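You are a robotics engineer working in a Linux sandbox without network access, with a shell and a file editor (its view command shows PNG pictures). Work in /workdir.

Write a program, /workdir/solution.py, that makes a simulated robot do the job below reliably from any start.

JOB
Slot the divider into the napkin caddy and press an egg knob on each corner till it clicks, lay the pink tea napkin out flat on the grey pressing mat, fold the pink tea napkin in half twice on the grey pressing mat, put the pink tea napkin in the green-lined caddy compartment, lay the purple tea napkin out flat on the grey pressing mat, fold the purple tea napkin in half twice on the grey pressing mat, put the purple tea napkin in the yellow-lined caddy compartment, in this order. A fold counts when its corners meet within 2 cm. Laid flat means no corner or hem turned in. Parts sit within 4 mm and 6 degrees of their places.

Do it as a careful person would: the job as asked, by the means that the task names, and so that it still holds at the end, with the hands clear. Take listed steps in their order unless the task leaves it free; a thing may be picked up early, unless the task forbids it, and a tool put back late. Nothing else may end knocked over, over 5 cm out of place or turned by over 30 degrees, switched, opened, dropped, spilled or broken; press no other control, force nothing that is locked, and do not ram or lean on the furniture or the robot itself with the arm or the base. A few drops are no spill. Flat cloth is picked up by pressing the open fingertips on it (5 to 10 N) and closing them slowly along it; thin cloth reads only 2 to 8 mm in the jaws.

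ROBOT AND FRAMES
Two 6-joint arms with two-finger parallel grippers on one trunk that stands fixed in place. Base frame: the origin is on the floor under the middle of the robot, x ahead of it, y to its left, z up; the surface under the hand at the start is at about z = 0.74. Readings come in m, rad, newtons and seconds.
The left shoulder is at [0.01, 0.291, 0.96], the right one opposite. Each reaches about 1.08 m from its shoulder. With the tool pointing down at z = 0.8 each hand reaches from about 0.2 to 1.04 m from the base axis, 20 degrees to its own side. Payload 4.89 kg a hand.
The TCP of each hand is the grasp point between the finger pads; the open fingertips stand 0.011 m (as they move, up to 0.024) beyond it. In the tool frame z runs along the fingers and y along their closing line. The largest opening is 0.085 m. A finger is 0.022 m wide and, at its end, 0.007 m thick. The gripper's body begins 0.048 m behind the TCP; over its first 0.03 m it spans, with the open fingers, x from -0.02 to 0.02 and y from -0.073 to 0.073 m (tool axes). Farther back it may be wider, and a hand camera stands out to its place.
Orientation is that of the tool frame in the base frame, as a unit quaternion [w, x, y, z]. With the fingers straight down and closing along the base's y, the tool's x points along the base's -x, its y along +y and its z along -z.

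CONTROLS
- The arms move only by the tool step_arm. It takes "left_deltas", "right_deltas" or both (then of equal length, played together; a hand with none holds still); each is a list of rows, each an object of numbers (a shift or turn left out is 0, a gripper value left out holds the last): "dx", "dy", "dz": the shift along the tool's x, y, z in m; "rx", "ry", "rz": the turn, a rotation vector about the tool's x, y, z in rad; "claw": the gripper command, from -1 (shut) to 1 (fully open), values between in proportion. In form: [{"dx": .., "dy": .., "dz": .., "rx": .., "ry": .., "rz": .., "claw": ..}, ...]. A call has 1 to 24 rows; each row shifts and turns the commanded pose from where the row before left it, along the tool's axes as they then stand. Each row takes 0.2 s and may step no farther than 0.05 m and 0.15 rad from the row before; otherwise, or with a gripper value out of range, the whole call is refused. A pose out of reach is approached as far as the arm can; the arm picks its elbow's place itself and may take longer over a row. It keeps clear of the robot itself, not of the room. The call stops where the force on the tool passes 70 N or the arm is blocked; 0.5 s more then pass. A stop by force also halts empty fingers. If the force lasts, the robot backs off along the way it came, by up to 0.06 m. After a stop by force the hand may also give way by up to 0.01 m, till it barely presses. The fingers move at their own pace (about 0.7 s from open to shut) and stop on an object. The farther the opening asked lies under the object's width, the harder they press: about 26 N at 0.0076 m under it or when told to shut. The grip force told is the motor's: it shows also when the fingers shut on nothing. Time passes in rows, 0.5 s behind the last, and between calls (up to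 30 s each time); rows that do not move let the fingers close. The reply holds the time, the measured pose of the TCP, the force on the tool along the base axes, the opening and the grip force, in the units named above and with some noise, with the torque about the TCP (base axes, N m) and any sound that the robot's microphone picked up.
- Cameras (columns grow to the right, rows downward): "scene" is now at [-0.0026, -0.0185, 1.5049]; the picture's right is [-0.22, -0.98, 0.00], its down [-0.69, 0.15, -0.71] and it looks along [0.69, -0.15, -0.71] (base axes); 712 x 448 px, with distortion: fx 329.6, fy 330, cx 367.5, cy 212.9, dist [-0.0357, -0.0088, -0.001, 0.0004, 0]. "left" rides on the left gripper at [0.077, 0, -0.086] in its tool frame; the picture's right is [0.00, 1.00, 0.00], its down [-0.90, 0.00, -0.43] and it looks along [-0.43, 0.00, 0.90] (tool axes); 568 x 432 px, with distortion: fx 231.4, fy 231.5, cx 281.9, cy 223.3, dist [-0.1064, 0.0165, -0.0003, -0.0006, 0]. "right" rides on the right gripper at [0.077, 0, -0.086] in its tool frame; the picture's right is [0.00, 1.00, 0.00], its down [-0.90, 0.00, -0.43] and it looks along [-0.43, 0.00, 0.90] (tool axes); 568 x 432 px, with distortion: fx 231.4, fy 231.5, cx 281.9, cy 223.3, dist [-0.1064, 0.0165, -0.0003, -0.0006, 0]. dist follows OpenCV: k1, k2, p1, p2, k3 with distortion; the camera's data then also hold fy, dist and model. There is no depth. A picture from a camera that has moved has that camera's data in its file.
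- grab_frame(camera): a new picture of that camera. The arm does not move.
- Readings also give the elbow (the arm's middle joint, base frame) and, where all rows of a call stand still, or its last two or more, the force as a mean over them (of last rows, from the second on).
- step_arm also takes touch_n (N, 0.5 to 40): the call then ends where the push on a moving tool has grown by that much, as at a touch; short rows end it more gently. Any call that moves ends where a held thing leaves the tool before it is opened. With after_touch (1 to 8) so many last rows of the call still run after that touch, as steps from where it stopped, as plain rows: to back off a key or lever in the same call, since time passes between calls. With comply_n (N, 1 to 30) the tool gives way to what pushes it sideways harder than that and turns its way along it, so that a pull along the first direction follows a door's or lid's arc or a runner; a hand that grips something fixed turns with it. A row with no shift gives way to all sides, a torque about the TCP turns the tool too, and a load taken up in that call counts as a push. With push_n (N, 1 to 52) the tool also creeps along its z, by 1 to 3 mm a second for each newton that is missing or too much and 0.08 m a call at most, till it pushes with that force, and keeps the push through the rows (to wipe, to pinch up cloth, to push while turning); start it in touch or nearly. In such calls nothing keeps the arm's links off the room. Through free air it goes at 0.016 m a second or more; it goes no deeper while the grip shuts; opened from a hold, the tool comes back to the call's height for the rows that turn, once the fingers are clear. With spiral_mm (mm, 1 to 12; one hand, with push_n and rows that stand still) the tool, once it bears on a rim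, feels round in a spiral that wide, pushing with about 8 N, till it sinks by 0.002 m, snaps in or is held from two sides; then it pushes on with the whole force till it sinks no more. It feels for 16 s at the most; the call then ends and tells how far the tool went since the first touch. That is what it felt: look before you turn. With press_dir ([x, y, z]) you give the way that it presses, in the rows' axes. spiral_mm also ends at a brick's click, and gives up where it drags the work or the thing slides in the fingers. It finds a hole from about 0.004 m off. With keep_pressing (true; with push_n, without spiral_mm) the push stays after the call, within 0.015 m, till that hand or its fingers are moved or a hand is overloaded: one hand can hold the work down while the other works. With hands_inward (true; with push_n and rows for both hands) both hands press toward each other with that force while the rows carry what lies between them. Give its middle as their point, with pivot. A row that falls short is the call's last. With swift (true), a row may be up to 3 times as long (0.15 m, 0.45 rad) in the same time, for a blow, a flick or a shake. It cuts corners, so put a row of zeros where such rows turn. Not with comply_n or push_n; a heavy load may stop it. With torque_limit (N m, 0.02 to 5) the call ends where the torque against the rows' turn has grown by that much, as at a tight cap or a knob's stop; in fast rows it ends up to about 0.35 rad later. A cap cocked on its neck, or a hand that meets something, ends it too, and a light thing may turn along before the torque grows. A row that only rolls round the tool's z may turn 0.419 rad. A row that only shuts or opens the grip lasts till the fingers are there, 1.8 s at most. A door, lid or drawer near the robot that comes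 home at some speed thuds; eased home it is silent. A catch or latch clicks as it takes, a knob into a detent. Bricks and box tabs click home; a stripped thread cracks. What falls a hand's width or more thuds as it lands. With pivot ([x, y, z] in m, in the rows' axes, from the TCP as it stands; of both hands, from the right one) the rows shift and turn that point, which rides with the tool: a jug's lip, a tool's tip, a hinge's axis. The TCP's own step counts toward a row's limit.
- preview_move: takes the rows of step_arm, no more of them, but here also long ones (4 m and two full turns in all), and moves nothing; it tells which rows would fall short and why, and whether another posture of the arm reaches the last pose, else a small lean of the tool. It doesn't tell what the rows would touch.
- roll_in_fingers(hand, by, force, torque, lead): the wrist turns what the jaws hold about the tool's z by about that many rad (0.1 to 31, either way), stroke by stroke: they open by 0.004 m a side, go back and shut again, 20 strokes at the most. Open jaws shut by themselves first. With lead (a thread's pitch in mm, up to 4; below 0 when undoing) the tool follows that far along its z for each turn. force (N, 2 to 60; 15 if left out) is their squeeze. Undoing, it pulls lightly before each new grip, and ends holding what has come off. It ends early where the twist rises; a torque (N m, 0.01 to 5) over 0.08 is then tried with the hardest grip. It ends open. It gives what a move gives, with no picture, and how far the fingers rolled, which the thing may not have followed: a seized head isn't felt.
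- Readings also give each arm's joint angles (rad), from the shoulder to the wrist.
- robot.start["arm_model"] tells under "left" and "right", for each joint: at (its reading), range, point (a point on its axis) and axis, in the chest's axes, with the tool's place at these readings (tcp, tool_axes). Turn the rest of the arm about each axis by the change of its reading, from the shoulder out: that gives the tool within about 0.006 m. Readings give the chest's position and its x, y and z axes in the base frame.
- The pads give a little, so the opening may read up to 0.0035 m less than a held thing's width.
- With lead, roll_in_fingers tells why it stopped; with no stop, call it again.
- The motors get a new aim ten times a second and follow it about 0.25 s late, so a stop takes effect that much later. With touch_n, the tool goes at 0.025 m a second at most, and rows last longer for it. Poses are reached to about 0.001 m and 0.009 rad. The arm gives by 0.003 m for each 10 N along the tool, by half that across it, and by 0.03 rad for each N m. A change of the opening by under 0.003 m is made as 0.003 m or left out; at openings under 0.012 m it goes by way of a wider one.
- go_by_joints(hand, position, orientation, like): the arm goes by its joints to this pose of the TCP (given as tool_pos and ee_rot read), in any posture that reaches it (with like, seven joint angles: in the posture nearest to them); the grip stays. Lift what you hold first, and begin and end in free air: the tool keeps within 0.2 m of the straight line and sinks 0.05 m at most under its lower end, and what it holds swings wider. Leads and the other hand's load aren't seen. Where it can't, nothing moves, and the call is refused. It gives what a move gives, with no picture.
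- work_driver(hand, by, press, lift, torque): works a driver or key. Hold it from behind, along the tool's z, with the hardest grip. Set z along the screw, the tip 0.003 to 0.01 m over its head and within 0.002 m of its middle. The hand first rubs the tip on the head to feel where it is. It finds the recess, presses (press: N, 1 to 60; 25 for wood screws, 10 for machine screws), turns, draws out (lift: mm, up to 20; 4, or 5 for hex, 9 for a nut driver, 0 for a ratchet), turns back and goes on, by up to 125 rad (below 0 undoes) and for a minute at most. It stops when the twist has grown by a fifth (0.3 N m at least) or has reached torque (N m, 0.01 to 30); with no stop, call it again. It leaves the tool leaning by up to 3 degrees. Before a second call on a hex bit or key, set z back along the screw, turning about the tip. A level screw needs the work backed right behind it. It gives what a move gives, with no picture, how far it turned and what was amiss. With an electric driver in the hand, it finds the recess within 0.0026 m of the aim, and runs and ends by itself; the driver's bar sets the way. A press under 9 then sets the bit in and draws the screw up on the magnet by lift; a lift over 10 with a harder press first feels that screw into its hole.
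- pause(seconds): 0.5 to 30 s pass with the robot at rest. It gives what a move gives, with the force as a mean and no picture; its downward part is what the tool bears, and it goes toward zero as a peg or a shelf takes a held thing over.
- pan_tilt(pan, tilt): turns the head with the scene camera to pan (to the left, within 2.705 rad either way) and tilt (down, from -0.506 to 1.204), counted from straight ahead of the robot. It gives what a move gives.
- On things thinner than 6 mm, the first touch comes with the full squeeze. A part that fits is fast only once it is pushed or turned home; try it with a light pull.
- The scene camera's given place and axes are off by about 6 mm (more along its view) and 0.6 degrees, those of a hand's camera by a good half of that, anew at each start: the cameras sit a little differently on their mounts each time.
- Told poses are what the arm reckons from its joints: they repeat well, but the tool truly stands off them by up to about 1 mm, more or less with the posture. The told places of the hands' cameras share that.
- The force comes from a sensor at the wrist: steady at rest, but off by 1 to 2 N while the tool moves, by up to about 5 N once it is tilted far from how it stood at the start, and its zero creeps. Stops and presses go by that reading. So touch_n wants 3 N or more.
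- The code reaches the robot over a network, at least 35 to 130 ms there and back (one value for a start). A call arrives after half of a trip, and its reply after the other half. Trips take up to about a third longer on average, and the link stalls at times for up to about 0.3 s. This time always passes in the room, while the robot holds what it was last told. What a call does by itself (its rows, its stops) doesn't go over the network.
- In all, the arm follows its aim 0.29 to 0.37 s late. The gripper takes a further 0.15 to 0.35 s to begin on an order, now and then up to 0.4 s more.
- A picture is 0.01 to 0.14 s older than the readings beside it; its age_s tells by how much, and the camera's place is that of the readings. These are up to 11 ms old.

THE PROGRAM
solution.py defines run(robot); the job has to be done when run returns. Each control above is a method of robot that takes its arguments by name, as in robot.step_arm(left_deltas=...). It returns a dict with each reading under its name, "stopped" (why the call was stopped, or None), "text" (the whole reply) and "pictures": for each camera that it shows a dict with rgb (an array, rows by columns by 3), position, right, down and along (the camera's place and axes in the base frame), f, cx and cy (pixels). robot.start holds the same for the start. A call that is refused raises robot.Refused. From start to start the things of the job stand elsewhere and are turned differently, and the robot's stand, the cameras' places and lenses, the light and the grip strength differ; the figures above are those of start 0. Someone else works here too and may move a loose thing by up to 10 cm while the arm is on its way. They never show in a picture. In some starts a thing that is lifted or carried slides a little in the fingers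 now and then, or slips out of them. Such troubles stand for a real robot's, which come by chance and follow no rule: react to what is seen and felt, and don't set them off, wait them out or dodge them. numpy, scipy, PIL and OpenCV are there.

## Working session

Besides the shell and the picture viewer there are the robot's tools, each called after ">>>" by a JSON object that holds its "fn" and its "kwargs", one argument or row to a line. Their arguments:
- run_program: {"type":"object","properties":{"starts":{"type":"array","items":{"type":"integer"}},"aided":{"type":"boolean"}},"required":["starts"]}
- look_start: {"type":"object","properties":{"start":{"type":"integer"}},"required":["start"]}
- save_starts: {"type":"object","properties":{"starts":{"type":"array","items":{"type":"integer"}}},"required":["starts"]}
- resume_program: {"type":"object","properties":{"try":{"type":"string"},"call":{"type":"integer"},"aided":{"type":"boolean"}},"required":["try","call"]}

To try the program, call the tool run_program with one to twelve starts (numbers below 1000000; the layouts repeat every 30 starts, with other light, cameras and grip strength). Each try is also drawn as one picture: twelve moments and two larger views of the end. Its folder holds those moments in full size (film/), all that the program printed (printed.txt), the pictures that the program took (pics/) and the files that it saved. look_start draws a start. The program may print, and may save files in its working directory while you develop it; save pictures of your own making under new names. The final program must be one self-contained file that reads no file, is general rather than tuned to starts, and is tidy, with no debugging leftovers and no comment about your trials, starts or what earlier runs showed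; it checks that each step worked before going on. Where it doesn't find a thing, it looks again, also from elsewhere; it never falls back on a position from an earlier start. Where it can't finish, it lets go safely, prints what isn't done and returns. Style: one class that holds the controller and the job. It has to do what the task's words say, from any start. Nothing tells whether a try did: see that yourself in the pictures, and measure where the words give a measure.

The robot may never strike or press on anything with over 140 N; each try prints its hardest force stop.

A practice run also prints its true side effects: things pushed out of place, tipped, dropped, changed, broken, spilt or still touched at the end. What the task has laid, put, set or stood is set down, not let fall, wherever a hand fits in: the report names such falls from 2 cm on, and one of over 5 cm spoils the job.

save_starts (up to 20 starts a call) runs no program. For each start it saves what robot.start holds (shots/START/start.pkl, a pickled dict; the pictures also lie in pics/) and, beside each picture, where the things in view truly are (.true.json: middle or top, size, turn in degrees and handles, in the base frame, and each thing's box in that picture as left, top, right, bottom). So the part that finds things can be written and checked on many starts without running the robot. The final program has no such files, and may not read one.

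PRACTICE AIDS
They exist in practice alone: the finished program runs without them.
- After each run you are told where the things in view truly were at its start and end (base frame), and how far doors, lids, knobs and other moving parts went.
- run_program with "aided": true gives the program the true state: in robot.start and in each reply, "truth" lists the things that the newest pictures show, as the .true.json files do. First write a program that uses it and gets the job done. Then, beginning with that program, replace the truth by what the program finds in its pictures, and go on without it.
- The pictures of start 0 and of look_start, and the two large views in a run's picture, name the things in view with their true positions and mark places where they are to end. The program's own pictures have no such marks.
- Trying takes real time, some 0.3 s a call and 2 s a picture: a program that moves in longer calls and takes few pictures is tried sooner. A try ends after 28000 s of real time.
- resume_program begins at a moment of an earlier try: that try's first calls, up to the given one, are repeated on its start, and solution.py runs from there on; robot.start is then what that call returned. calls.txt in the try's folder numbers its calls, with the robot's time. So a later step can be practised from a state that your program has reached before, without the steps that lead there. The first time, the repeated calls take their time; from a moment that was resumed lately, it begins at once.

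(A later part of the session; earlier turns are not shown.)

>>> {"fn": "run_program", "kwargs": {
  "starts": [128,129,130,131,132,133,134,135,136,137,138,139],
  "aided": true
}}

```text
start 128: the program ran to its end; ended at 1235 s after 525 calls; force stops 0; side effects: none; picture: runs/089_start128/film.png
truly, at the start (base frame, m): napkin caddy middle [0.845, -0.401, 0.76], turned 92.0 degrees; caddy divider middle [0.823, 0.006, 0.771], turned -96.0 degrees; egg knob middle [0.717, 0.025, 0.76], turned 67.0 degrees; egg knob middle [0.678, 0.097, 0.76], turned 24.0 degrees; egg knob middle [0.763, -0.105, 0.76], turned 166.0 degrees; egg knob middle [0.621, 0.057, 0.76], turned -18.0 degrees; tea napkin middle [0.634, 0.342, 0.757], its own corners [[0.671, 0.433, 0.741], [0.647, 0.339, 0.74], [0.599, 0.23, 0.741], [0.677, 0.348, 0.776]], 19% lying open; grey pressing mat top [0.753, -0.008, 0.745], turned -90.0 degrees; green-lined caddy compartment top [0.941, -0.397, 0.748], turned 92.0 degrees; tea napkin middle [0.899, 0.343, 0.756], its own corners [[0.782, 0.336, 0.751], [0.851, 0.311, 0.747], [1.008, 0.371, 0.741], [0.856, 0.45, 0.742]], 28% lying open; yellow-lined caddy compartment top [0.749, -0.405, 0.748], turned 92.0 degrees
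truly, at the end (base frame, m): napkin caddy middle [0.846, -0.401, 0.76], turned 92.0 degrees; caddy divider middle [0.846, -0.402, 0.778], turned -88.0 degrees; egg knob middle [0.647, -0.325, 0.788], turned 32.0 degrees; egg knob middle [1.045, -0.478, 0.788], turned -12.0 degrees; egg knob middle [0.653, -0.493, 0.788], turned 126.0 degrees; egg knob middle [1.038, -0.31, 0.788], turned -41.0 degrees; tea napkin middle [0.939, -0.408, 0.752], its own corners [[0.871, -0.341, 0.75], [0.861, -0.348, 0.759], [0.857, -0.344, 0.755], [0.876, -0.339, 0.751]], 27% lying open; grey pressing mat top [0.753, -0.008, 0.745], turned -90.0 degrees; green-lined caddy compartment top [0.942, -0.398, 0.748], turned 92.0 degrees; tea napkin middle [0.748, -0.399, 0.752], its own corners [[0.688, -0.318, 0.749], [0.687, -0.33, 0.749], [0.683, -0.331, 0.763], [0.681, -0.329, 0.754]], 27% lying open; yellow-lined caddy compartment top [0.75, -0.405, 0.748], turned 92.0 degrees
The caddy is assembled and both napkins lie folded in their compartments.

start 129: the program ran to its end; ended at 949 s after 422 calls; force stops 0; side effects: none; picture: runs/089_start129/film.png
truly, at the start (base frame, m): napkin caddy middle [0.807, -0.439, 0.76], turned -99.0 degrees; caddy divider middle [0.735, -0.119, 0.771], turned -93.0 degrees; egg knob middle [0.673, -0.179, 0.76], turned 107.0 degrees; egg knob middle [0.7, 0.029, 0.76], turned 88.0 degrees; egg knob middle [0.683, -0.104, 0.76], turned -111.0 degrees; egg knob middle [0.634, -0.015, 0.76], turned -67.0 degrees; tea napkin middle [0.579, 0.293, 0.761], its own corners [[0.597, 0.385, 0.741], [0.608, 0.277, 0.741], [0.543, 0.183, 0.741], [0.603, 0.313, 0.776]], 19% lying open; grey pressing mat top [0.703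, -0.058, 0.745], turned -90.0 degrees; green-lined caddy compartment top [0.712, -0.424, 0.748], turned -99.0 degrees; tea napkin middle [0.834, 0.286, 0.759], its own corners [[0.726, 0.297, 0.751], [0.801, 0.267, 0.741], [0.936, 0.248, 0.741], [0.833, 0.348, 0.761]], 19% lying open; yellow-lined caddy compartment top [0.902, -0.454, 0.748], turned -99.0 degrees
truly, at the end (base frame, m): napkin caddy middle [0.808, -0.439, 0.76], turned -99.0 degrees; caddy divider middle [0.808, -0.439, 0.778], turned -99.0 degrees; egg knob middle [0.627, -0.325, 0.788], turned 104.0 degrees; egg knob middle [1.014, -0.387, 0.788], turned 68.0 degrees; egg knob middle [0.988, -0.553, 0.788], turned -143.0 degrees; egg knob middle [0.601, -0.491, 0.788], turned -118.0 degrees; tea napkin middle [0.708, -0.432, 0.752], its own corners [[0.643, -0.362, 0.749], [0.643, -0.361, 0.753], [0.643, -0.353, 0.753], [0.655, -0.35, 0.755]], 25% lying open; grey pressing mat top [0.703, -0.058, 0.745], turned -90.0 degrees; green-lined caddy compartment top [0.713, -0.424, 0.748], turned -99.0 degrees; tea napkin middle [0.899, -0.47, 0.753], its own corners [[0.831, -0.398, 0.749], [0.842, -0.397, 0.751], [0.826, -0.407, 0.754], [0.827, -0.404, 0.751]], 24% lying open; yellow-lined caddy compartment top [0.902, -0.454, 0.748], turned -99.0 degrees
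The caddy is assembled and both napkins lie folded in their compartments.

start 130: the program ran to its end; ended at 1229 s after 509 calls; force stops 0; side effects: none; picture: runs/089_start130/film.png
truly, at the start (base frame, m): napkin caddy middle [0.766, -0.389, 0.76], turned -99.0 degrees; caddy divider middle [0.708, -0.016, 0.771], turned -77.0 degrees; egg knob middle [0.616, -0.124, 0.76], turned -127.0 degrees; egg knob middle [0.609, -0.034, 0.76], turned 87.0 degrees; egg knob middle [0.688, -0.191, 0.76], turned 167.0 degrees; egg knob middle [0.562, -0.085, 0.76], turned -37.0 degrees; tea napkin middle [0.598, 0.302, 0.763], its own corners [[0.606, 0.415, 0.741], [0.622, 0.293, 0.741], [0.59, 0.198, 0.742], [0.603, 0.27, 0.785]], 18% lying open; grey pressing mat top [0.703, -0.058, 0.745], turned -90.0 degrees; green-lined caddy compartment top [0.671, -0.373, 0.748], turned -99.0 degrees; tea napkin middle [0.859, 0.255, 0.755], its own corners [[0.729, 0.303, 0.753], [0.827, 0.25, 0.741], [0.938, 0.275, 0.741], [0.927, 0.357, 0.741]], 31% lying open; yellow-lined caddy compartment top [0.861, -0.405, 0.748], turned -99.0 degrees
truly, at the end (base frame, m): napkin caddy middle [0.759, -0.386, 0.76], turned -99.0 degrees; caddy divider middle [0.76, -0.388, 0.778], turned -100.0 degrees; egg knob middle [0.939, -0.501, 0.788], turned -158.0 degrees; egg knob middle [0.58, -0.271, 0.788], turned 73.0 degrees; egg knob middle [0.967, -0.336, 0.788], turned 154.0 degrees; egg knob middle [0.552, -0.437, 0.788], turned -90.0 degrees; tea napkin middle [0.666, -0.37, 0.751], its own corners [[0.608, -0.294, 0.751], [0.616, -0.307, 0.751], [0.612, -0.282, 0.75], [0.618, -0.283, 0.751]], 26% lying open; grey pressing mat top [0.703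, -0.058, 0.745], turned -90.0 degrees; green-lined caddy compartment top [0.665, -0.37, 0.748], turned -99.0 degrees; tea napkin middle [0.853, -0.418, 0.753], its own corners [[0.803, -0.327, 0.75], [0.799, -0.341, 0.761], [0.804, -0.343, 0.766], [0.792, -0.339, 0.749]], 26% lying open; yellow-lined caddy compartment top [0.854, -0.402, 0.748], turned -99.0 degrees
Stopped: time. Not done: flattening, folding and stowing the purple napkin.

start 131: the program ran to its end; ended at 1128 s after 490 calls; force stops 0; side effects: none; picture: runs/089_start131/film.png
truly, at the start (base frame, m): napkin caddy middle [0.665, -0.361, 0.76], turned -95.0 degrees; caddy divider middle [0.65, 0.036, 0.771], turned -86.0 degrees; egg knob middle [0.514, -0.034, 0.76], turned -151.0 degrees; egg knob middle [0.57, -0.08, 0.76], turned 134.0 degrees; egg knob middle [0.606, -0.007, 0.76], turned -26.0 degrees; egg knob middle [0.701, -0.14, 0.76], turned -57.0 degrees; tea napkin middle [0.506, 0.327, 0.757], its own corners [[0.542, 0.425, 0.741], [0.526, 0.315, 0.741], [0.496, 0.209, 0.741], [0.467, 0.281, 0.753]], 19% lying open; grey pressing mat top [0.603, -0.008, 0.745], turned -90.0 degrees; green-lined caddy compartment top [0.57, -0.352, 0.748], turned -95.0 degrees; tea napkin middle [0.778, 0.372, 0.755], its own corners [[0.652, 0.384, 0.747], [0.749, 0.355, 0.741], [0.877, 0.328, 0.741], [0.794, 0.495, 0.741]], 30% lying open; yellow-lined caddy compartment top [0.761, -0.37, 0.748], turned -95.0 degrees
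truly, at the end (base frame, m): napkin caddy middle [0.665, -0.36, 0.76], turned -95.0 degrees; caddy divider middle [0.665, -0.36, 0.778], turned -95.0 degrees; egg knob middle [0.462, -0.426, 0.788], turned 161.0 degrees; egg knob middle [0.477, -0.259, 0.788], turned 113.0 degrees; egg knob middle [0.852, -0.462, 0.788], turned -63.0 degrees; egg knob middle [0.868, -0.295, 0.788], turned -72.0 degrees; tea napkin middle [0.57, -0.363, 0.752], its own corners [[0.509, -0.292, 0.758], [0.513, -0.289, 0.749], [0.51, -0.287, 0.76], [0.497, -0.296, 0.751]], 26% lying open; grey pressing mat top [0.603, -0.008, 0.745], turned -90.0 degrees; green-lined caddy compartment top [0.569, -0.351, 0.748], turned -95.0 degrees; tea napkin middle [0.586, 0.001, 0.747], its own corners [[0.448, 0.158, 0.747], [0.432, -0.133, 0.746], [0.715, -0.149, 0.757], [0.737, 0.137, 0.756]], 97% lying open; yellow-lined caddy compartment top [0.76, -0.369, 0.748], turned -95.0 degrees
Stopped: time. Not done: flattening, folding and stowing the purple napkin.

start 132: the program ran to its end; ended at 1276 s after 538 calls; force stops 0; side effects: none; picture: runs/089_start132/film.png
truly, at the start (base frame, m): napkin caddy middle [0.677, -0.351, 0.76], turned -66.0 degrees; caddy divider middle [0.628, 0.062, 0.771], turned -98.0 degrees; egg knob middle [0.535, -0.059, 0.76], turned -11.0 degrees; egg knob middle [0.712, -0.028, 0.76], turned 97.0 degrees; egg knob middle [0.575, 0.184, 0.76], turned -86.0 degrees; egg knob middle [0.778, -0.054, 0.76], turned -180.0 degrees; tea napkin middle [0.584, 0.358, 0.755], its own corners [[0.627, 0.445, 0.741], [0.591, 0.33, 0.741], [0.555, 0.258, 0.741], [0.601, 0.325, 0.762]], 17% lying open; grey pressing mat top [0.653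, 0.042, 0.745], turned -90.0 degrees; green-lined caddy compartment top [0.589, -0.39, 0.748], turned -66.0 degrees; tea napkin middle [0.801, 0.339, 0.755], its own corners [[0.684, 0.361, 0.751], [0.767, 0.317, 0.741], [0.911, 0.267, 0.741], [0.771, 0.381, 0.762]], 22% lying open; yellow-lined caddy compartment top [0.765, -0.313, 0.748], turned -66.0 degrees
truly, at the end (base frame, m): napkin caddy middle [0.677, -0.35, 0.76], turned -66.0 degrees; caddy divider middle [0.678, -0.353, 0.778], turned -66.0 degrees; egg knob middle [0.531, -0.506, 0.788], turned -62.0 degrees; egg knob middle [0.89, -0.349, 0.788], turned 68.0 degrees; egg knob middle [0.464, -0.352, 0.788], turned -135.0 degrees; egg knob middle [0.823, -0.195, 0.788], turned 173.0 degrees; tea napkin middle [0.585, -0.395, 0.751], its own corners [[0.493, -0.373, 0.762], [0.496, -0.371, 0.749], [0.492, -0.362, 0.755], [0.489, -0.372, 0.75]], 26% lying open; grey pressing mat top [0.653, 0.042, 0.745], turned -90.0 degrees; green-lined caddy compartment top [0.589, -0.389, 0.748], turned -66.0 degrees; tea napkin middle [0.647, 0.049, 0.747], its own corners [[0.8, 0.186, 0.75], [0.513, 0.19, 0.753], [0.506, -0.084, 0.759], [0.783, -0.103, 0.753]], 97% lying open; yellow-lined caddy compartment top [0.765, -0.312, 0.748], turned -66.0 degrees
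Stopped: time. Not done: flattening, folding and stowing the purple napkin.

start 133: the program ran to its end; ended at 1196 s after 510 calls; force stops 0; side effects: none; picture: runs/089_start133/film.png
truly, at the start (base frame, m): napkin caddy middle [0.895, -0.465, 0.76], turned -81.0 degrees; caddy divider middle [0.81, -0.212, 0.771], turned -89.0 degrees; egg knob middle [0.734, -0.165, 0.76], turned -4.0 degrees; egg knob middle [0.657, -0.118, 0.76], turned -159.0 degrees; egg knob middle [0.656, -0.212, 0.76], turned 10.0 degrees; egg knob middle [0.879, -0.218, 0.76], turned -106.0 degrees; tea napkin middle [0.615, 0.203, 0.759], its own corners [[0.631, 0.309, 0.745], [0.652, 0.184, 0.741], [0.594, 0.086, 0.741], [0.58, 0.136, 0.767]], 21% lying open; grey pressing mat top [0.753, -0.158, 0.745], turned -90.0 degrees; green-lined caddy compartment top [0.8, -0.48, 0.748], turned -81.0 degrees; tea napkin middle [0.898, 0.156, 0.756], its own corners [[0.797, 0.238, 0.755], [0.843, 0.17, 0.741], [0.996, 0.114, 0.741], [0.98, 0.231, 0.741]], 29% lying open; yellow-lined caddy compartment top [0.989, -0.45, 0.748], turned -81.0 degrees
truly, at the end (base frame, m): napkin caddy middle [0.896, -0.464, 0.76], turned -81.0 degrees; caddy divider middle [0.896, -0.464, 0.778], turned -81.0 degrees; egg knob middle [1.103, -0.516, 0.788], turned -27.0 degrees; egg knob middle [0.689, -0.413, 0.788], turned 168.0 degrees; egg knob middle [0.716, -0.578, 0.788], turned -25.0 degrees; egg knob middle [1.076, -0.35, 0.788], turned -124.0 degrees; tea napkin middle [0.81, -0.493, 0.752], its own corners [[0.876, -0.417, 0.751], [0.873, -0.419, 0.749], [0.873, -0.421, 0.755], [0.875, -0.42, 0.752]], 24% lying open; grey pressing mat top [0.753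, -0.158, 0.745], turned -90.0 degrees; green-lined caddy compartment top [0.801, -0.48, 0.748], turned -81.0 degrees; tea napkin middle [0.916, -0.129, 0.757], its own corners [[0.909, -0.055, 0.763], [0.964, -0.128, 0.766], [0.755, -0.167, 0.748], [0.829, -0.126, 0.747]], 22% lying open; yellow-lined caddy compartment top [0.991, -0.449, 0.748], turned -81.0 degrees
Stopped: time. Not done: flattening, folding and stowing the purple napkin.

start 134: the program ran to its end; ended at 1245 s after 524 calls; force stops 0; side effects: none; picture: runs/089_start134/film.png
truly, at the start (base frame, m): napkin caddy middle [0.79, -0.358, 0.76], turned -108.0 degrees; caddy divider middle [0.773, 0.065, 0.771], turned -79.0 degrees; egg knob middle [0.697, 0.144, 0.76], turned 118.0 degrees; egg knob middle [0.825, -0.083, 0.76], turned -52.0 degrees; egg knob middle [0.737, -0.078, 0.76], turned -7.0 degrees; egg knob middle [0.665, 0.027, 0.76], turned 174.0 degrees; tea napkin middle [0.575, 0.347, 0.757], its own corners [[0.637, 0.433, 0.742], [0.587, 0.342, 0.741], [0.522, 0.235, 0.741], [0.621, 0.36, 0.775]], 20% lying open; grey pressing mat top [0.703, 0.042, 0.745], turned -90.0 degrees; green-lined caddy compartment top [0.699, -0.328, 0.748], turned -108.0 degrees; tea napkin middle [0.856, 0.369, 0.755], its own corners [[0.732, 0.429, 0.741], [0.799, 0.357, 0.741], [0.957, 0.348, 0.741], [0.94, 0.469, 0.741]], 32% lying open; yellow-lined caddy compartment top [0.882, -0.387, 0.748], turned -108.0 degrees
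truly, at the end (base frame, m): napkin caddy middle [0.791, -0.357, 0.76], turned -108.0 degrees; caddy divider middle [0.791, -0.358, 0.778], turned -108.0 degrees; egg knob middle [0.63, -0.217, 0.788], turned 77.0 degrees; egg knob middle [1.003, -0.337, 0.788], turned -76.0 degrees; egg knob middle [0.952, -0.497, 0.788], turned -51.0 degrees; egg knob middle [0.579, -0.377, 0.788], turned 134.0 degrees; tea napkin middle [0.698, -0.316, 0.752], its own corners [[0.652, -0.234, 0.749], [0.652, -0.233, 0.749], [0.658, -0.221, 0.749], [0.651, -0.235, 0.759]], 26% lying open; grey pressing mat top [0.703, 0.042, 0.745], turned -90.0 degrees; green-lined caddy compartment top [0.699, -0.328, 0.748], turned -108.0 degrees; tea napkin middle [0.752, 0.05, 0.75], its own corners [[0.76, 0.205, 0.746], [0.662, 0.181, 0.754], [0.678, 0.007, 0.746], [0.724, -0.066, 0.754]], 49% lying open; yellow-lined caddy compartment top [0.882, -0.387, 0.748], turned -108.0 degrees
Stopped: time. Not done: flattening, folding and stowing the purple napkin.

start 135: the program ran to its end; ended at 1060 s after 472 calls; force stops 0; side effects: none; picture: runs/089_start135/film.png
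truly, at the start (base frame, m): napkin caddy middle [0.693, -0.431, 0.76], turned -85.0 degrees; caddy divider middle [0.716, -0.179, 0.771], turned -102.0 degrees; egg knob middle [0.598, -0.033, 0.76], turned -33.0 degrees; egg knob middle [0.647, -0.214, 0.76], turned 126.0 degrees; egg knob middle [0.604, -0.127, 0.76], turned -101.0 degrees; egg knob middle [0.517, -0.112, 0.76], turned -138.0 degrees; tea napkin middle [0.587, 0.207, 0.76], its own corners [[0.65, 0.304, 0.741], [0.605, 0.185, 0.744], [0.518, 0.115, 0.741], [0.474, 0.257, 0.741]], 28% lying open; grey pressing mat top [0.653, -0.108, 0.745], turned -90.0 degrees; green-lined caddy compartment top [0.597, -0.44, 0.748], turned -85.0 degrees; tea napkin middle [0.831, 0.259, 0.756], its own corners [[0.706, 0.247, 0.752], [0.771, 0.223, 0.743], [0.927, 0.185, 0.747], [0.869, 0.374, 0.741]], 29% lying open; yellow-lined caddy compartment top [0.788, -0.423, 0.748], turned -85.0 degrees
truly, at the end (base frame, m): napkin caddy middle [0.693, -0.432, 0.76], turned -85.0 degrees; caddy divider middle [0.693, -0.432, 0.778], turned -85.0 degrees; egg knob middle [0.491, -0.365, 0.788], turned -84.0 degrees; egg knob middle [0.881, -0.331, 0.788], turned 115.0 degrees; egg knob middle [0.896, -0.498, 0.788], turned -122.0 degrees; egg knob middle [0.505, -0.532, 0.788], turned -176.0 degrees; tea napkin middle [0.599, -0.449, 0.752], its own corners [[0.52, -0.393, 0.749], [0.526, -0.39, 0.754], [0.52, -0.386, 0.75], [0.518, -0.39, 0.75]], 25% lying open; grey pressing mat top [0.653, -0.108, 0.745], turned -90.0 degrees; green-lined caddy compartment top [0.598, -0.44, 0.748], turned -85.0 degrees; tea napkin middle [0.789, -0.431, 0.752], its own corners [[0.715, -0.363, 0.749], [0.712, -0.376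, 0.749], [0.715, -0.368, 0.762], [0.724, -0.359, 0.755]], 26% lying open; yellow-lined caddy compartment top [0.789, -0.423, 0.748], turned -85.0 degrees
The caddy is assembled and both napkins lie folded in their compartments.

start 136: the program ran to its end; ended at 935 s after 395 calls; force stops 1, the hardest at 70 N; side effects: none; picture: runs/089_start136/film.png
truly, at the start (base frame, m): napkin caddy middle [0.635, -0.536, 0.76], turned 82.0 degrees; caddy divider middle [0.702, -0.185, 0.771], turned -120.0 degrees; egg knob middle [0.529, -0.213, 0.76], turned -157.0 degrees; egg knob middle [0.578, -0.247, 0.76], turned -27.0 degrees; egg knob middle [0.576, -0.296, 0.76], turned 7.0 degrees; egg knob middle [0.529, -0.274, 0.76], turned -95.0 degrees; tea napkin middle [0.514, 0.17, 0.757], its own corners [[0.597, 0.246, 0.741], [0.528, 0.149, 0.741], [0.433, 0.096, 0.741], [0.413, 0.144, 0.754]], 21% lying open; grey pressing mat top [0.603, -0.158, 0.745], turned -90.0 degrees; green-lined caddy compartment top [0.73, -0.549, 0.748], turned 82.0 degrees; tea napkin middle [0.761, 0.164, 0.756], its own corners [[0.634, 0.153, 0.752], [0.719, 0.129, 0.741], [0.893, 0.156, 0.741], [0.766, 0.268, 0.765]], 28% lying open; yellow-lined caddy compartment top [0.54, -0.522, 0.748], turned 82.0 degrees
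truly, at the end (base frame, m): napkin caddy middle [0.635, -0.536, 0.76], turned 82.0 degrees; caddy divider middle [0.635, -0.536, 0.778], turned -98.0 degrees; egg knob middle [0.818, -0.646, 0.788], turned 162.0 degrees; egg knob middle [0.429, -0.593, 0.788], turned -62.0 degrees; egg knob middle [0.452, -0.426, 0.788], turned -22.0 degrees; egg knob middle [0.841, -0.48, 0.788], turned -120.0 degrees; tea napkin middle [0.73, -0.564, 0.751], its own corners [[0.67, -0.487, 0.758], [0.673, -0.488, 0.749], [0.667, -0.486, 0.75], [0.67, -0.484, 0.752]], 25% lying open; grey pressing mat top [0.603, -0.158, 0.745], turned -90.0 degrees; green-lined caddy compartment top [0.73, -0.549, 0.748], turned 82.0 degrees; tea napkin middle [0.54, -0.542, 0.752], its own corners [[0.496, -0.449, 0.756], [0.484, -0.462, 0.75], [0.477, -0.461, 0.749], [0.477, -0.479, 0.749]], 26% lying open; yellow-lined caddy compartment top [0.54, -0.523, 0.748], turned 82.0 degrees
The caddy is assembled and both napkins lie folded in their compartments.

start 137: the program ran to its end; ended at 1159 s after 486 calls; force stops 2, the hardest at 70 N; side effects: none; picture: runs/089_start137/film.png
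truly, at the start (base frame, m): napkin caddy middle [0.569, -0.325, 0.76], turned -94.0 degrees; caddy divider middle [0.645, -0.012, 0.771], turned -92.0 degrees; egg knob middle [0.469, 0.046, 0.76], turned 61.0 degrees; egg knob middle [0.491, -0.088, 0.76], turned -34.0 degrees; egg knob middle [0.686, -0.087, 0.76], turned -167.0 degrees; egg knob middle [0.603, -0.046, 0.76], turned 126.0 degrees; tea napkin middle [0.432, 0.314, 0.754], its own corners [[0.523, 0.384, 0.741], [0.508, 0.295, 0.741], [0.307, 0.254, 0.732], [0.397, 0.367, 0.741]], 27% lying open; grey pressing mat top [0.553, -0.008, 0.745], turned -90.0 degrees; green-lined caddy compartment top [0.473, -0.319, 0.748], turned -94.0 degrees; tea napkin middle [0.704, 0.364, 0.755], its own corners [[0.576, 0.395, 0.741], [0.668, 0.358, 0.74], [0.795, 0.286, 0.748], [0.76, 0.462, 0.741]], 30% lying open; yellow-lined caddy compartment top [0.664, -0.331, 0.748], turned -94.0 degrees; bud vase middle [0.92, 0.64, 0.815], turned -70.0 degrees
truly, at the end (base frame, m): napkin caddy middle [0.57, -0.325, 0.76], turned -94.0 degrees; caddy divider middle [0.57, -0.325, 0.778], turned -94.0 degrees; egg knob middle [0.369, -0.396, 0.788], turned 13.0 degrees; egg knob middle [0.38, -0.229, 0.788], turned -52.0 degrees; egg knob middle [0.771, -0.254, 0.788], turned -179.0 degrees; egg knob middle [0.76, -0.422, 0.788], turned 95.0 degrees; tea napkin middle [0.467, -0.323, 0.752], its own corners [[0.389, -0.253, 0.749], [0.397, -0.259, 0.756], [0.392, -0.265, 0.749], [0.389, -0.261, 0.749]], 25% lying open; grey pressing mat top [0.553, -0.008, 0.745], turned -90.0 degrees; green-lined caddy compartment top [0.474, -0.319, 0.748], turned -94.0 degrees; tea napkin middle [0.667, -0.33, 0.751],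 its own corners [[0.605, -0.257, 0.753], [0.606, -0.255, 0.749], [0.608, -0.247, 0.753], [0.604, -0.255, 0.752]], 26% lying open; yellow-lined caddy compartment top [0.666, -0.331, 0.748], turned -94.0 degrees
The caddy is assembled and both napkins lie folded in their compartments.

start 138: the program ran to its end; ended at 1067 s after 467 calls; force stops 0; side effects: none; picture: runs/089_start138/film.png
truly, at the start (base frame, m): napkin caddy middle [0.601, -0.489, 0.76], turned 78.0 degrees; caddy divider middle [0.597, -0.142, 0.771], turned -76.0 degrees; egg knob middle [0.668, -0.279, 0.76], turned -160.0 degrees; egg knob middle [0.471, -0.17, 0.76], turned -48.0 degrees; egg knob middle [0.675, -0.068, 0.76], turned -30.0 degrees; egg knob middle [0.684, -0.186, 0.76], turned 151.0 degrees; tea napkin middle [0.437, 0.175, 0.76], its own corners [[0.517, 0.244, 0.741], [0.451, 0.164, 0.741], [0.361, 0.089, 0.741], [0.467, 0.179, 0.781]], 20% lying open; grey pressing mat top [0.553, -0.158, 0.745], turned -90.0 degrees; green-lined caddy compartment top [0.695, -0.51, 0.748], turned 78.0 degrees; tea napkin middle [0.692, 0.094, 0.755], its own corners [[0.57, 0.154, 0.743], [0.652, 0.092, 0.74], [0.788, 0.097, 0.741], [0.747, 0.197, 0.741]], 33% lying open; yellow-lined caddy compartment top [0.507, -0.468, 0.748], turned 78.0 degrees
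truly, at the end (base frame, m): napkin caddy middle [0.601, -0.489, 0.76], turned 78.0 degrees; caddy divider middle [0.601, -0.489, 0.778], turned -102.0 degrees; egg knob middle [0.775, -0.613, 0.788], turned 174.0 degrees; egg knob middle [0.81, -0.449, 0.788], turned -83.0 degrees; egg knob middle [0.427, -0.365, 0.788], turned -49.0 degrees; egg knob middle [0.392, -0.529, 0.788], turned 103.0 degrees; tea napkin middle [0.589, -0.144, 0.749], its own corners [[0.531, 0.013, 0.752], [0.534, 0.002, 0.751], [0.523, -0.292, 0.75], [0.51, -0.278, 0.757]], 49% lying open; grey pressing mat top [0.553, -0.158, 0.745], turned -90.0 degrees; green-lined caddy compartment top [0.695, -0.509, 0.748], turned 78.0 degrees; tea napkin middle [0.692, 0.094, 0.755], its own corners [[0.57, 0.154, 0.743], [0.652, 0.092, 0.74], [0.788, 0.097, 0.741], [0.747, 0.197, 0.741]], 33% lying open; yellow-lined caddy compartment top [0.507, -0.468, 0.748], turned 78.0 degrees
Stopped: time. Not done: flattening, folding and stowing the pink napkin; flattening, folding and stowing the purple napkin.

start 139: the program ran to its end; ended at 1040 s after 460 calls; force stops 0; side effects: none; picture: runs/089_start139/film.png
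truly, at the start (base frame, m): napkin caddy middle [0.766, -0.378, 0.76], turned 92.0 degrees; caddy divider middle [0.731, -0.054, 0.771], turned -101.0 degrees; egg knob middle [0.577, -0.035, 0.76], turned 137.0 degrees; egg knob middle [0.568, 0.046, 0.76], turned -78.0 degrees; egg knob middle [0.672, -0.039, 0.76], turned 36.0 degrees; egg knob middle [0.605, -0.137, 0.76], turned -44.0 degrees; tea napkin middle [0.562, 0.328, 0.76], its own corners [[0.624, 0.426, 0.743], [0.572, 0.321, 0.74], [0.501, 0.224, 0.741], [0.555, 0.278, 0.754]], 18% lying open; grey pressing mat top [0.653, -0.008, 0.745], turned -90.0 degrees; green-lined caddy compartment top [0.862, -0.375, 0.748], turned 92.0 degrees; tea napkin middle [0.807, 0.292, 0.754], its own corners [[0.691, 0.368, 0.748], [0.725, 0.292, 0.746], [0.912, 0.236, 0.743], [0.905, 0.337, 0.741]], 26% lying open; yellow-lined caddy compartment top [0.67, -0.381, 0.748], turned 92.0 degrees
truly, at the end (base frame, m): napkin caddy middle [0.767, -0.377, 0.76], turned 92.0 degrees; caddy divider middle [0.767, -0.377, 0.778], turned -88.0 degrees; egg knob middle [0.966, -0.455, 0.788], turned 99.0 degrees; egg knob middle [0.961, -0.287, 0.788], turned -109.0 degrees; egg knob middle [0.574, -0.467, 0.788], turned -19.0 degrees; egg knob middle [0.569, -0.299, 0.788], turned -66.0 degrees; tea napkin middle [0.856, -0.361, 0.753], its own corners [[0.78, -0.308, 0.749], [0.78, -0.293, 0.752], [0.789, -0.295, 0.769], [0.796, -0.311, 0.764]], 26% lying open; grey pressing mat top [0.653, -0.008, 0.745], turned -90.0 degrees; green-lined caddy compartment top [0.863, -0.374, 0.748], turned 92.0 degrees; tea napkin middle [0.676, -0.389, 0.752], its own corners [[0.605, -0.323, 0.756], [0.603, -0.32, 0.754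], [0.6, -0.32, 0.749], [0.617, -0.339, 0.75]], 25% lying open; yellow-lined caddy compartment top [0.671, -0.38, 0.748], turned 92.0 degrees
The caddy is assembled and both napkins lie folded in their compartments.
```

```bash
cd /workdir; ls runs | tail -15; wc -l src/*.py
```

```text
086_start115
087_start115
088_start115
089_start128
089_start129
089_start130
089_start131
089_start132
089_start133
089_start134
089_start135
089_start136
089_start137
089_start138
089_start139
   99 src/00_head.py
  200 src/10_motion.py
  213 src/20_camera.py
  122 src/30_survey.py
  311 src/40_assembly.py
  367 src/50_cloth.py
  170 src/60_flatten.py
  257 src/70_fold.py
    3 src/99_run.py
 1742 total
```

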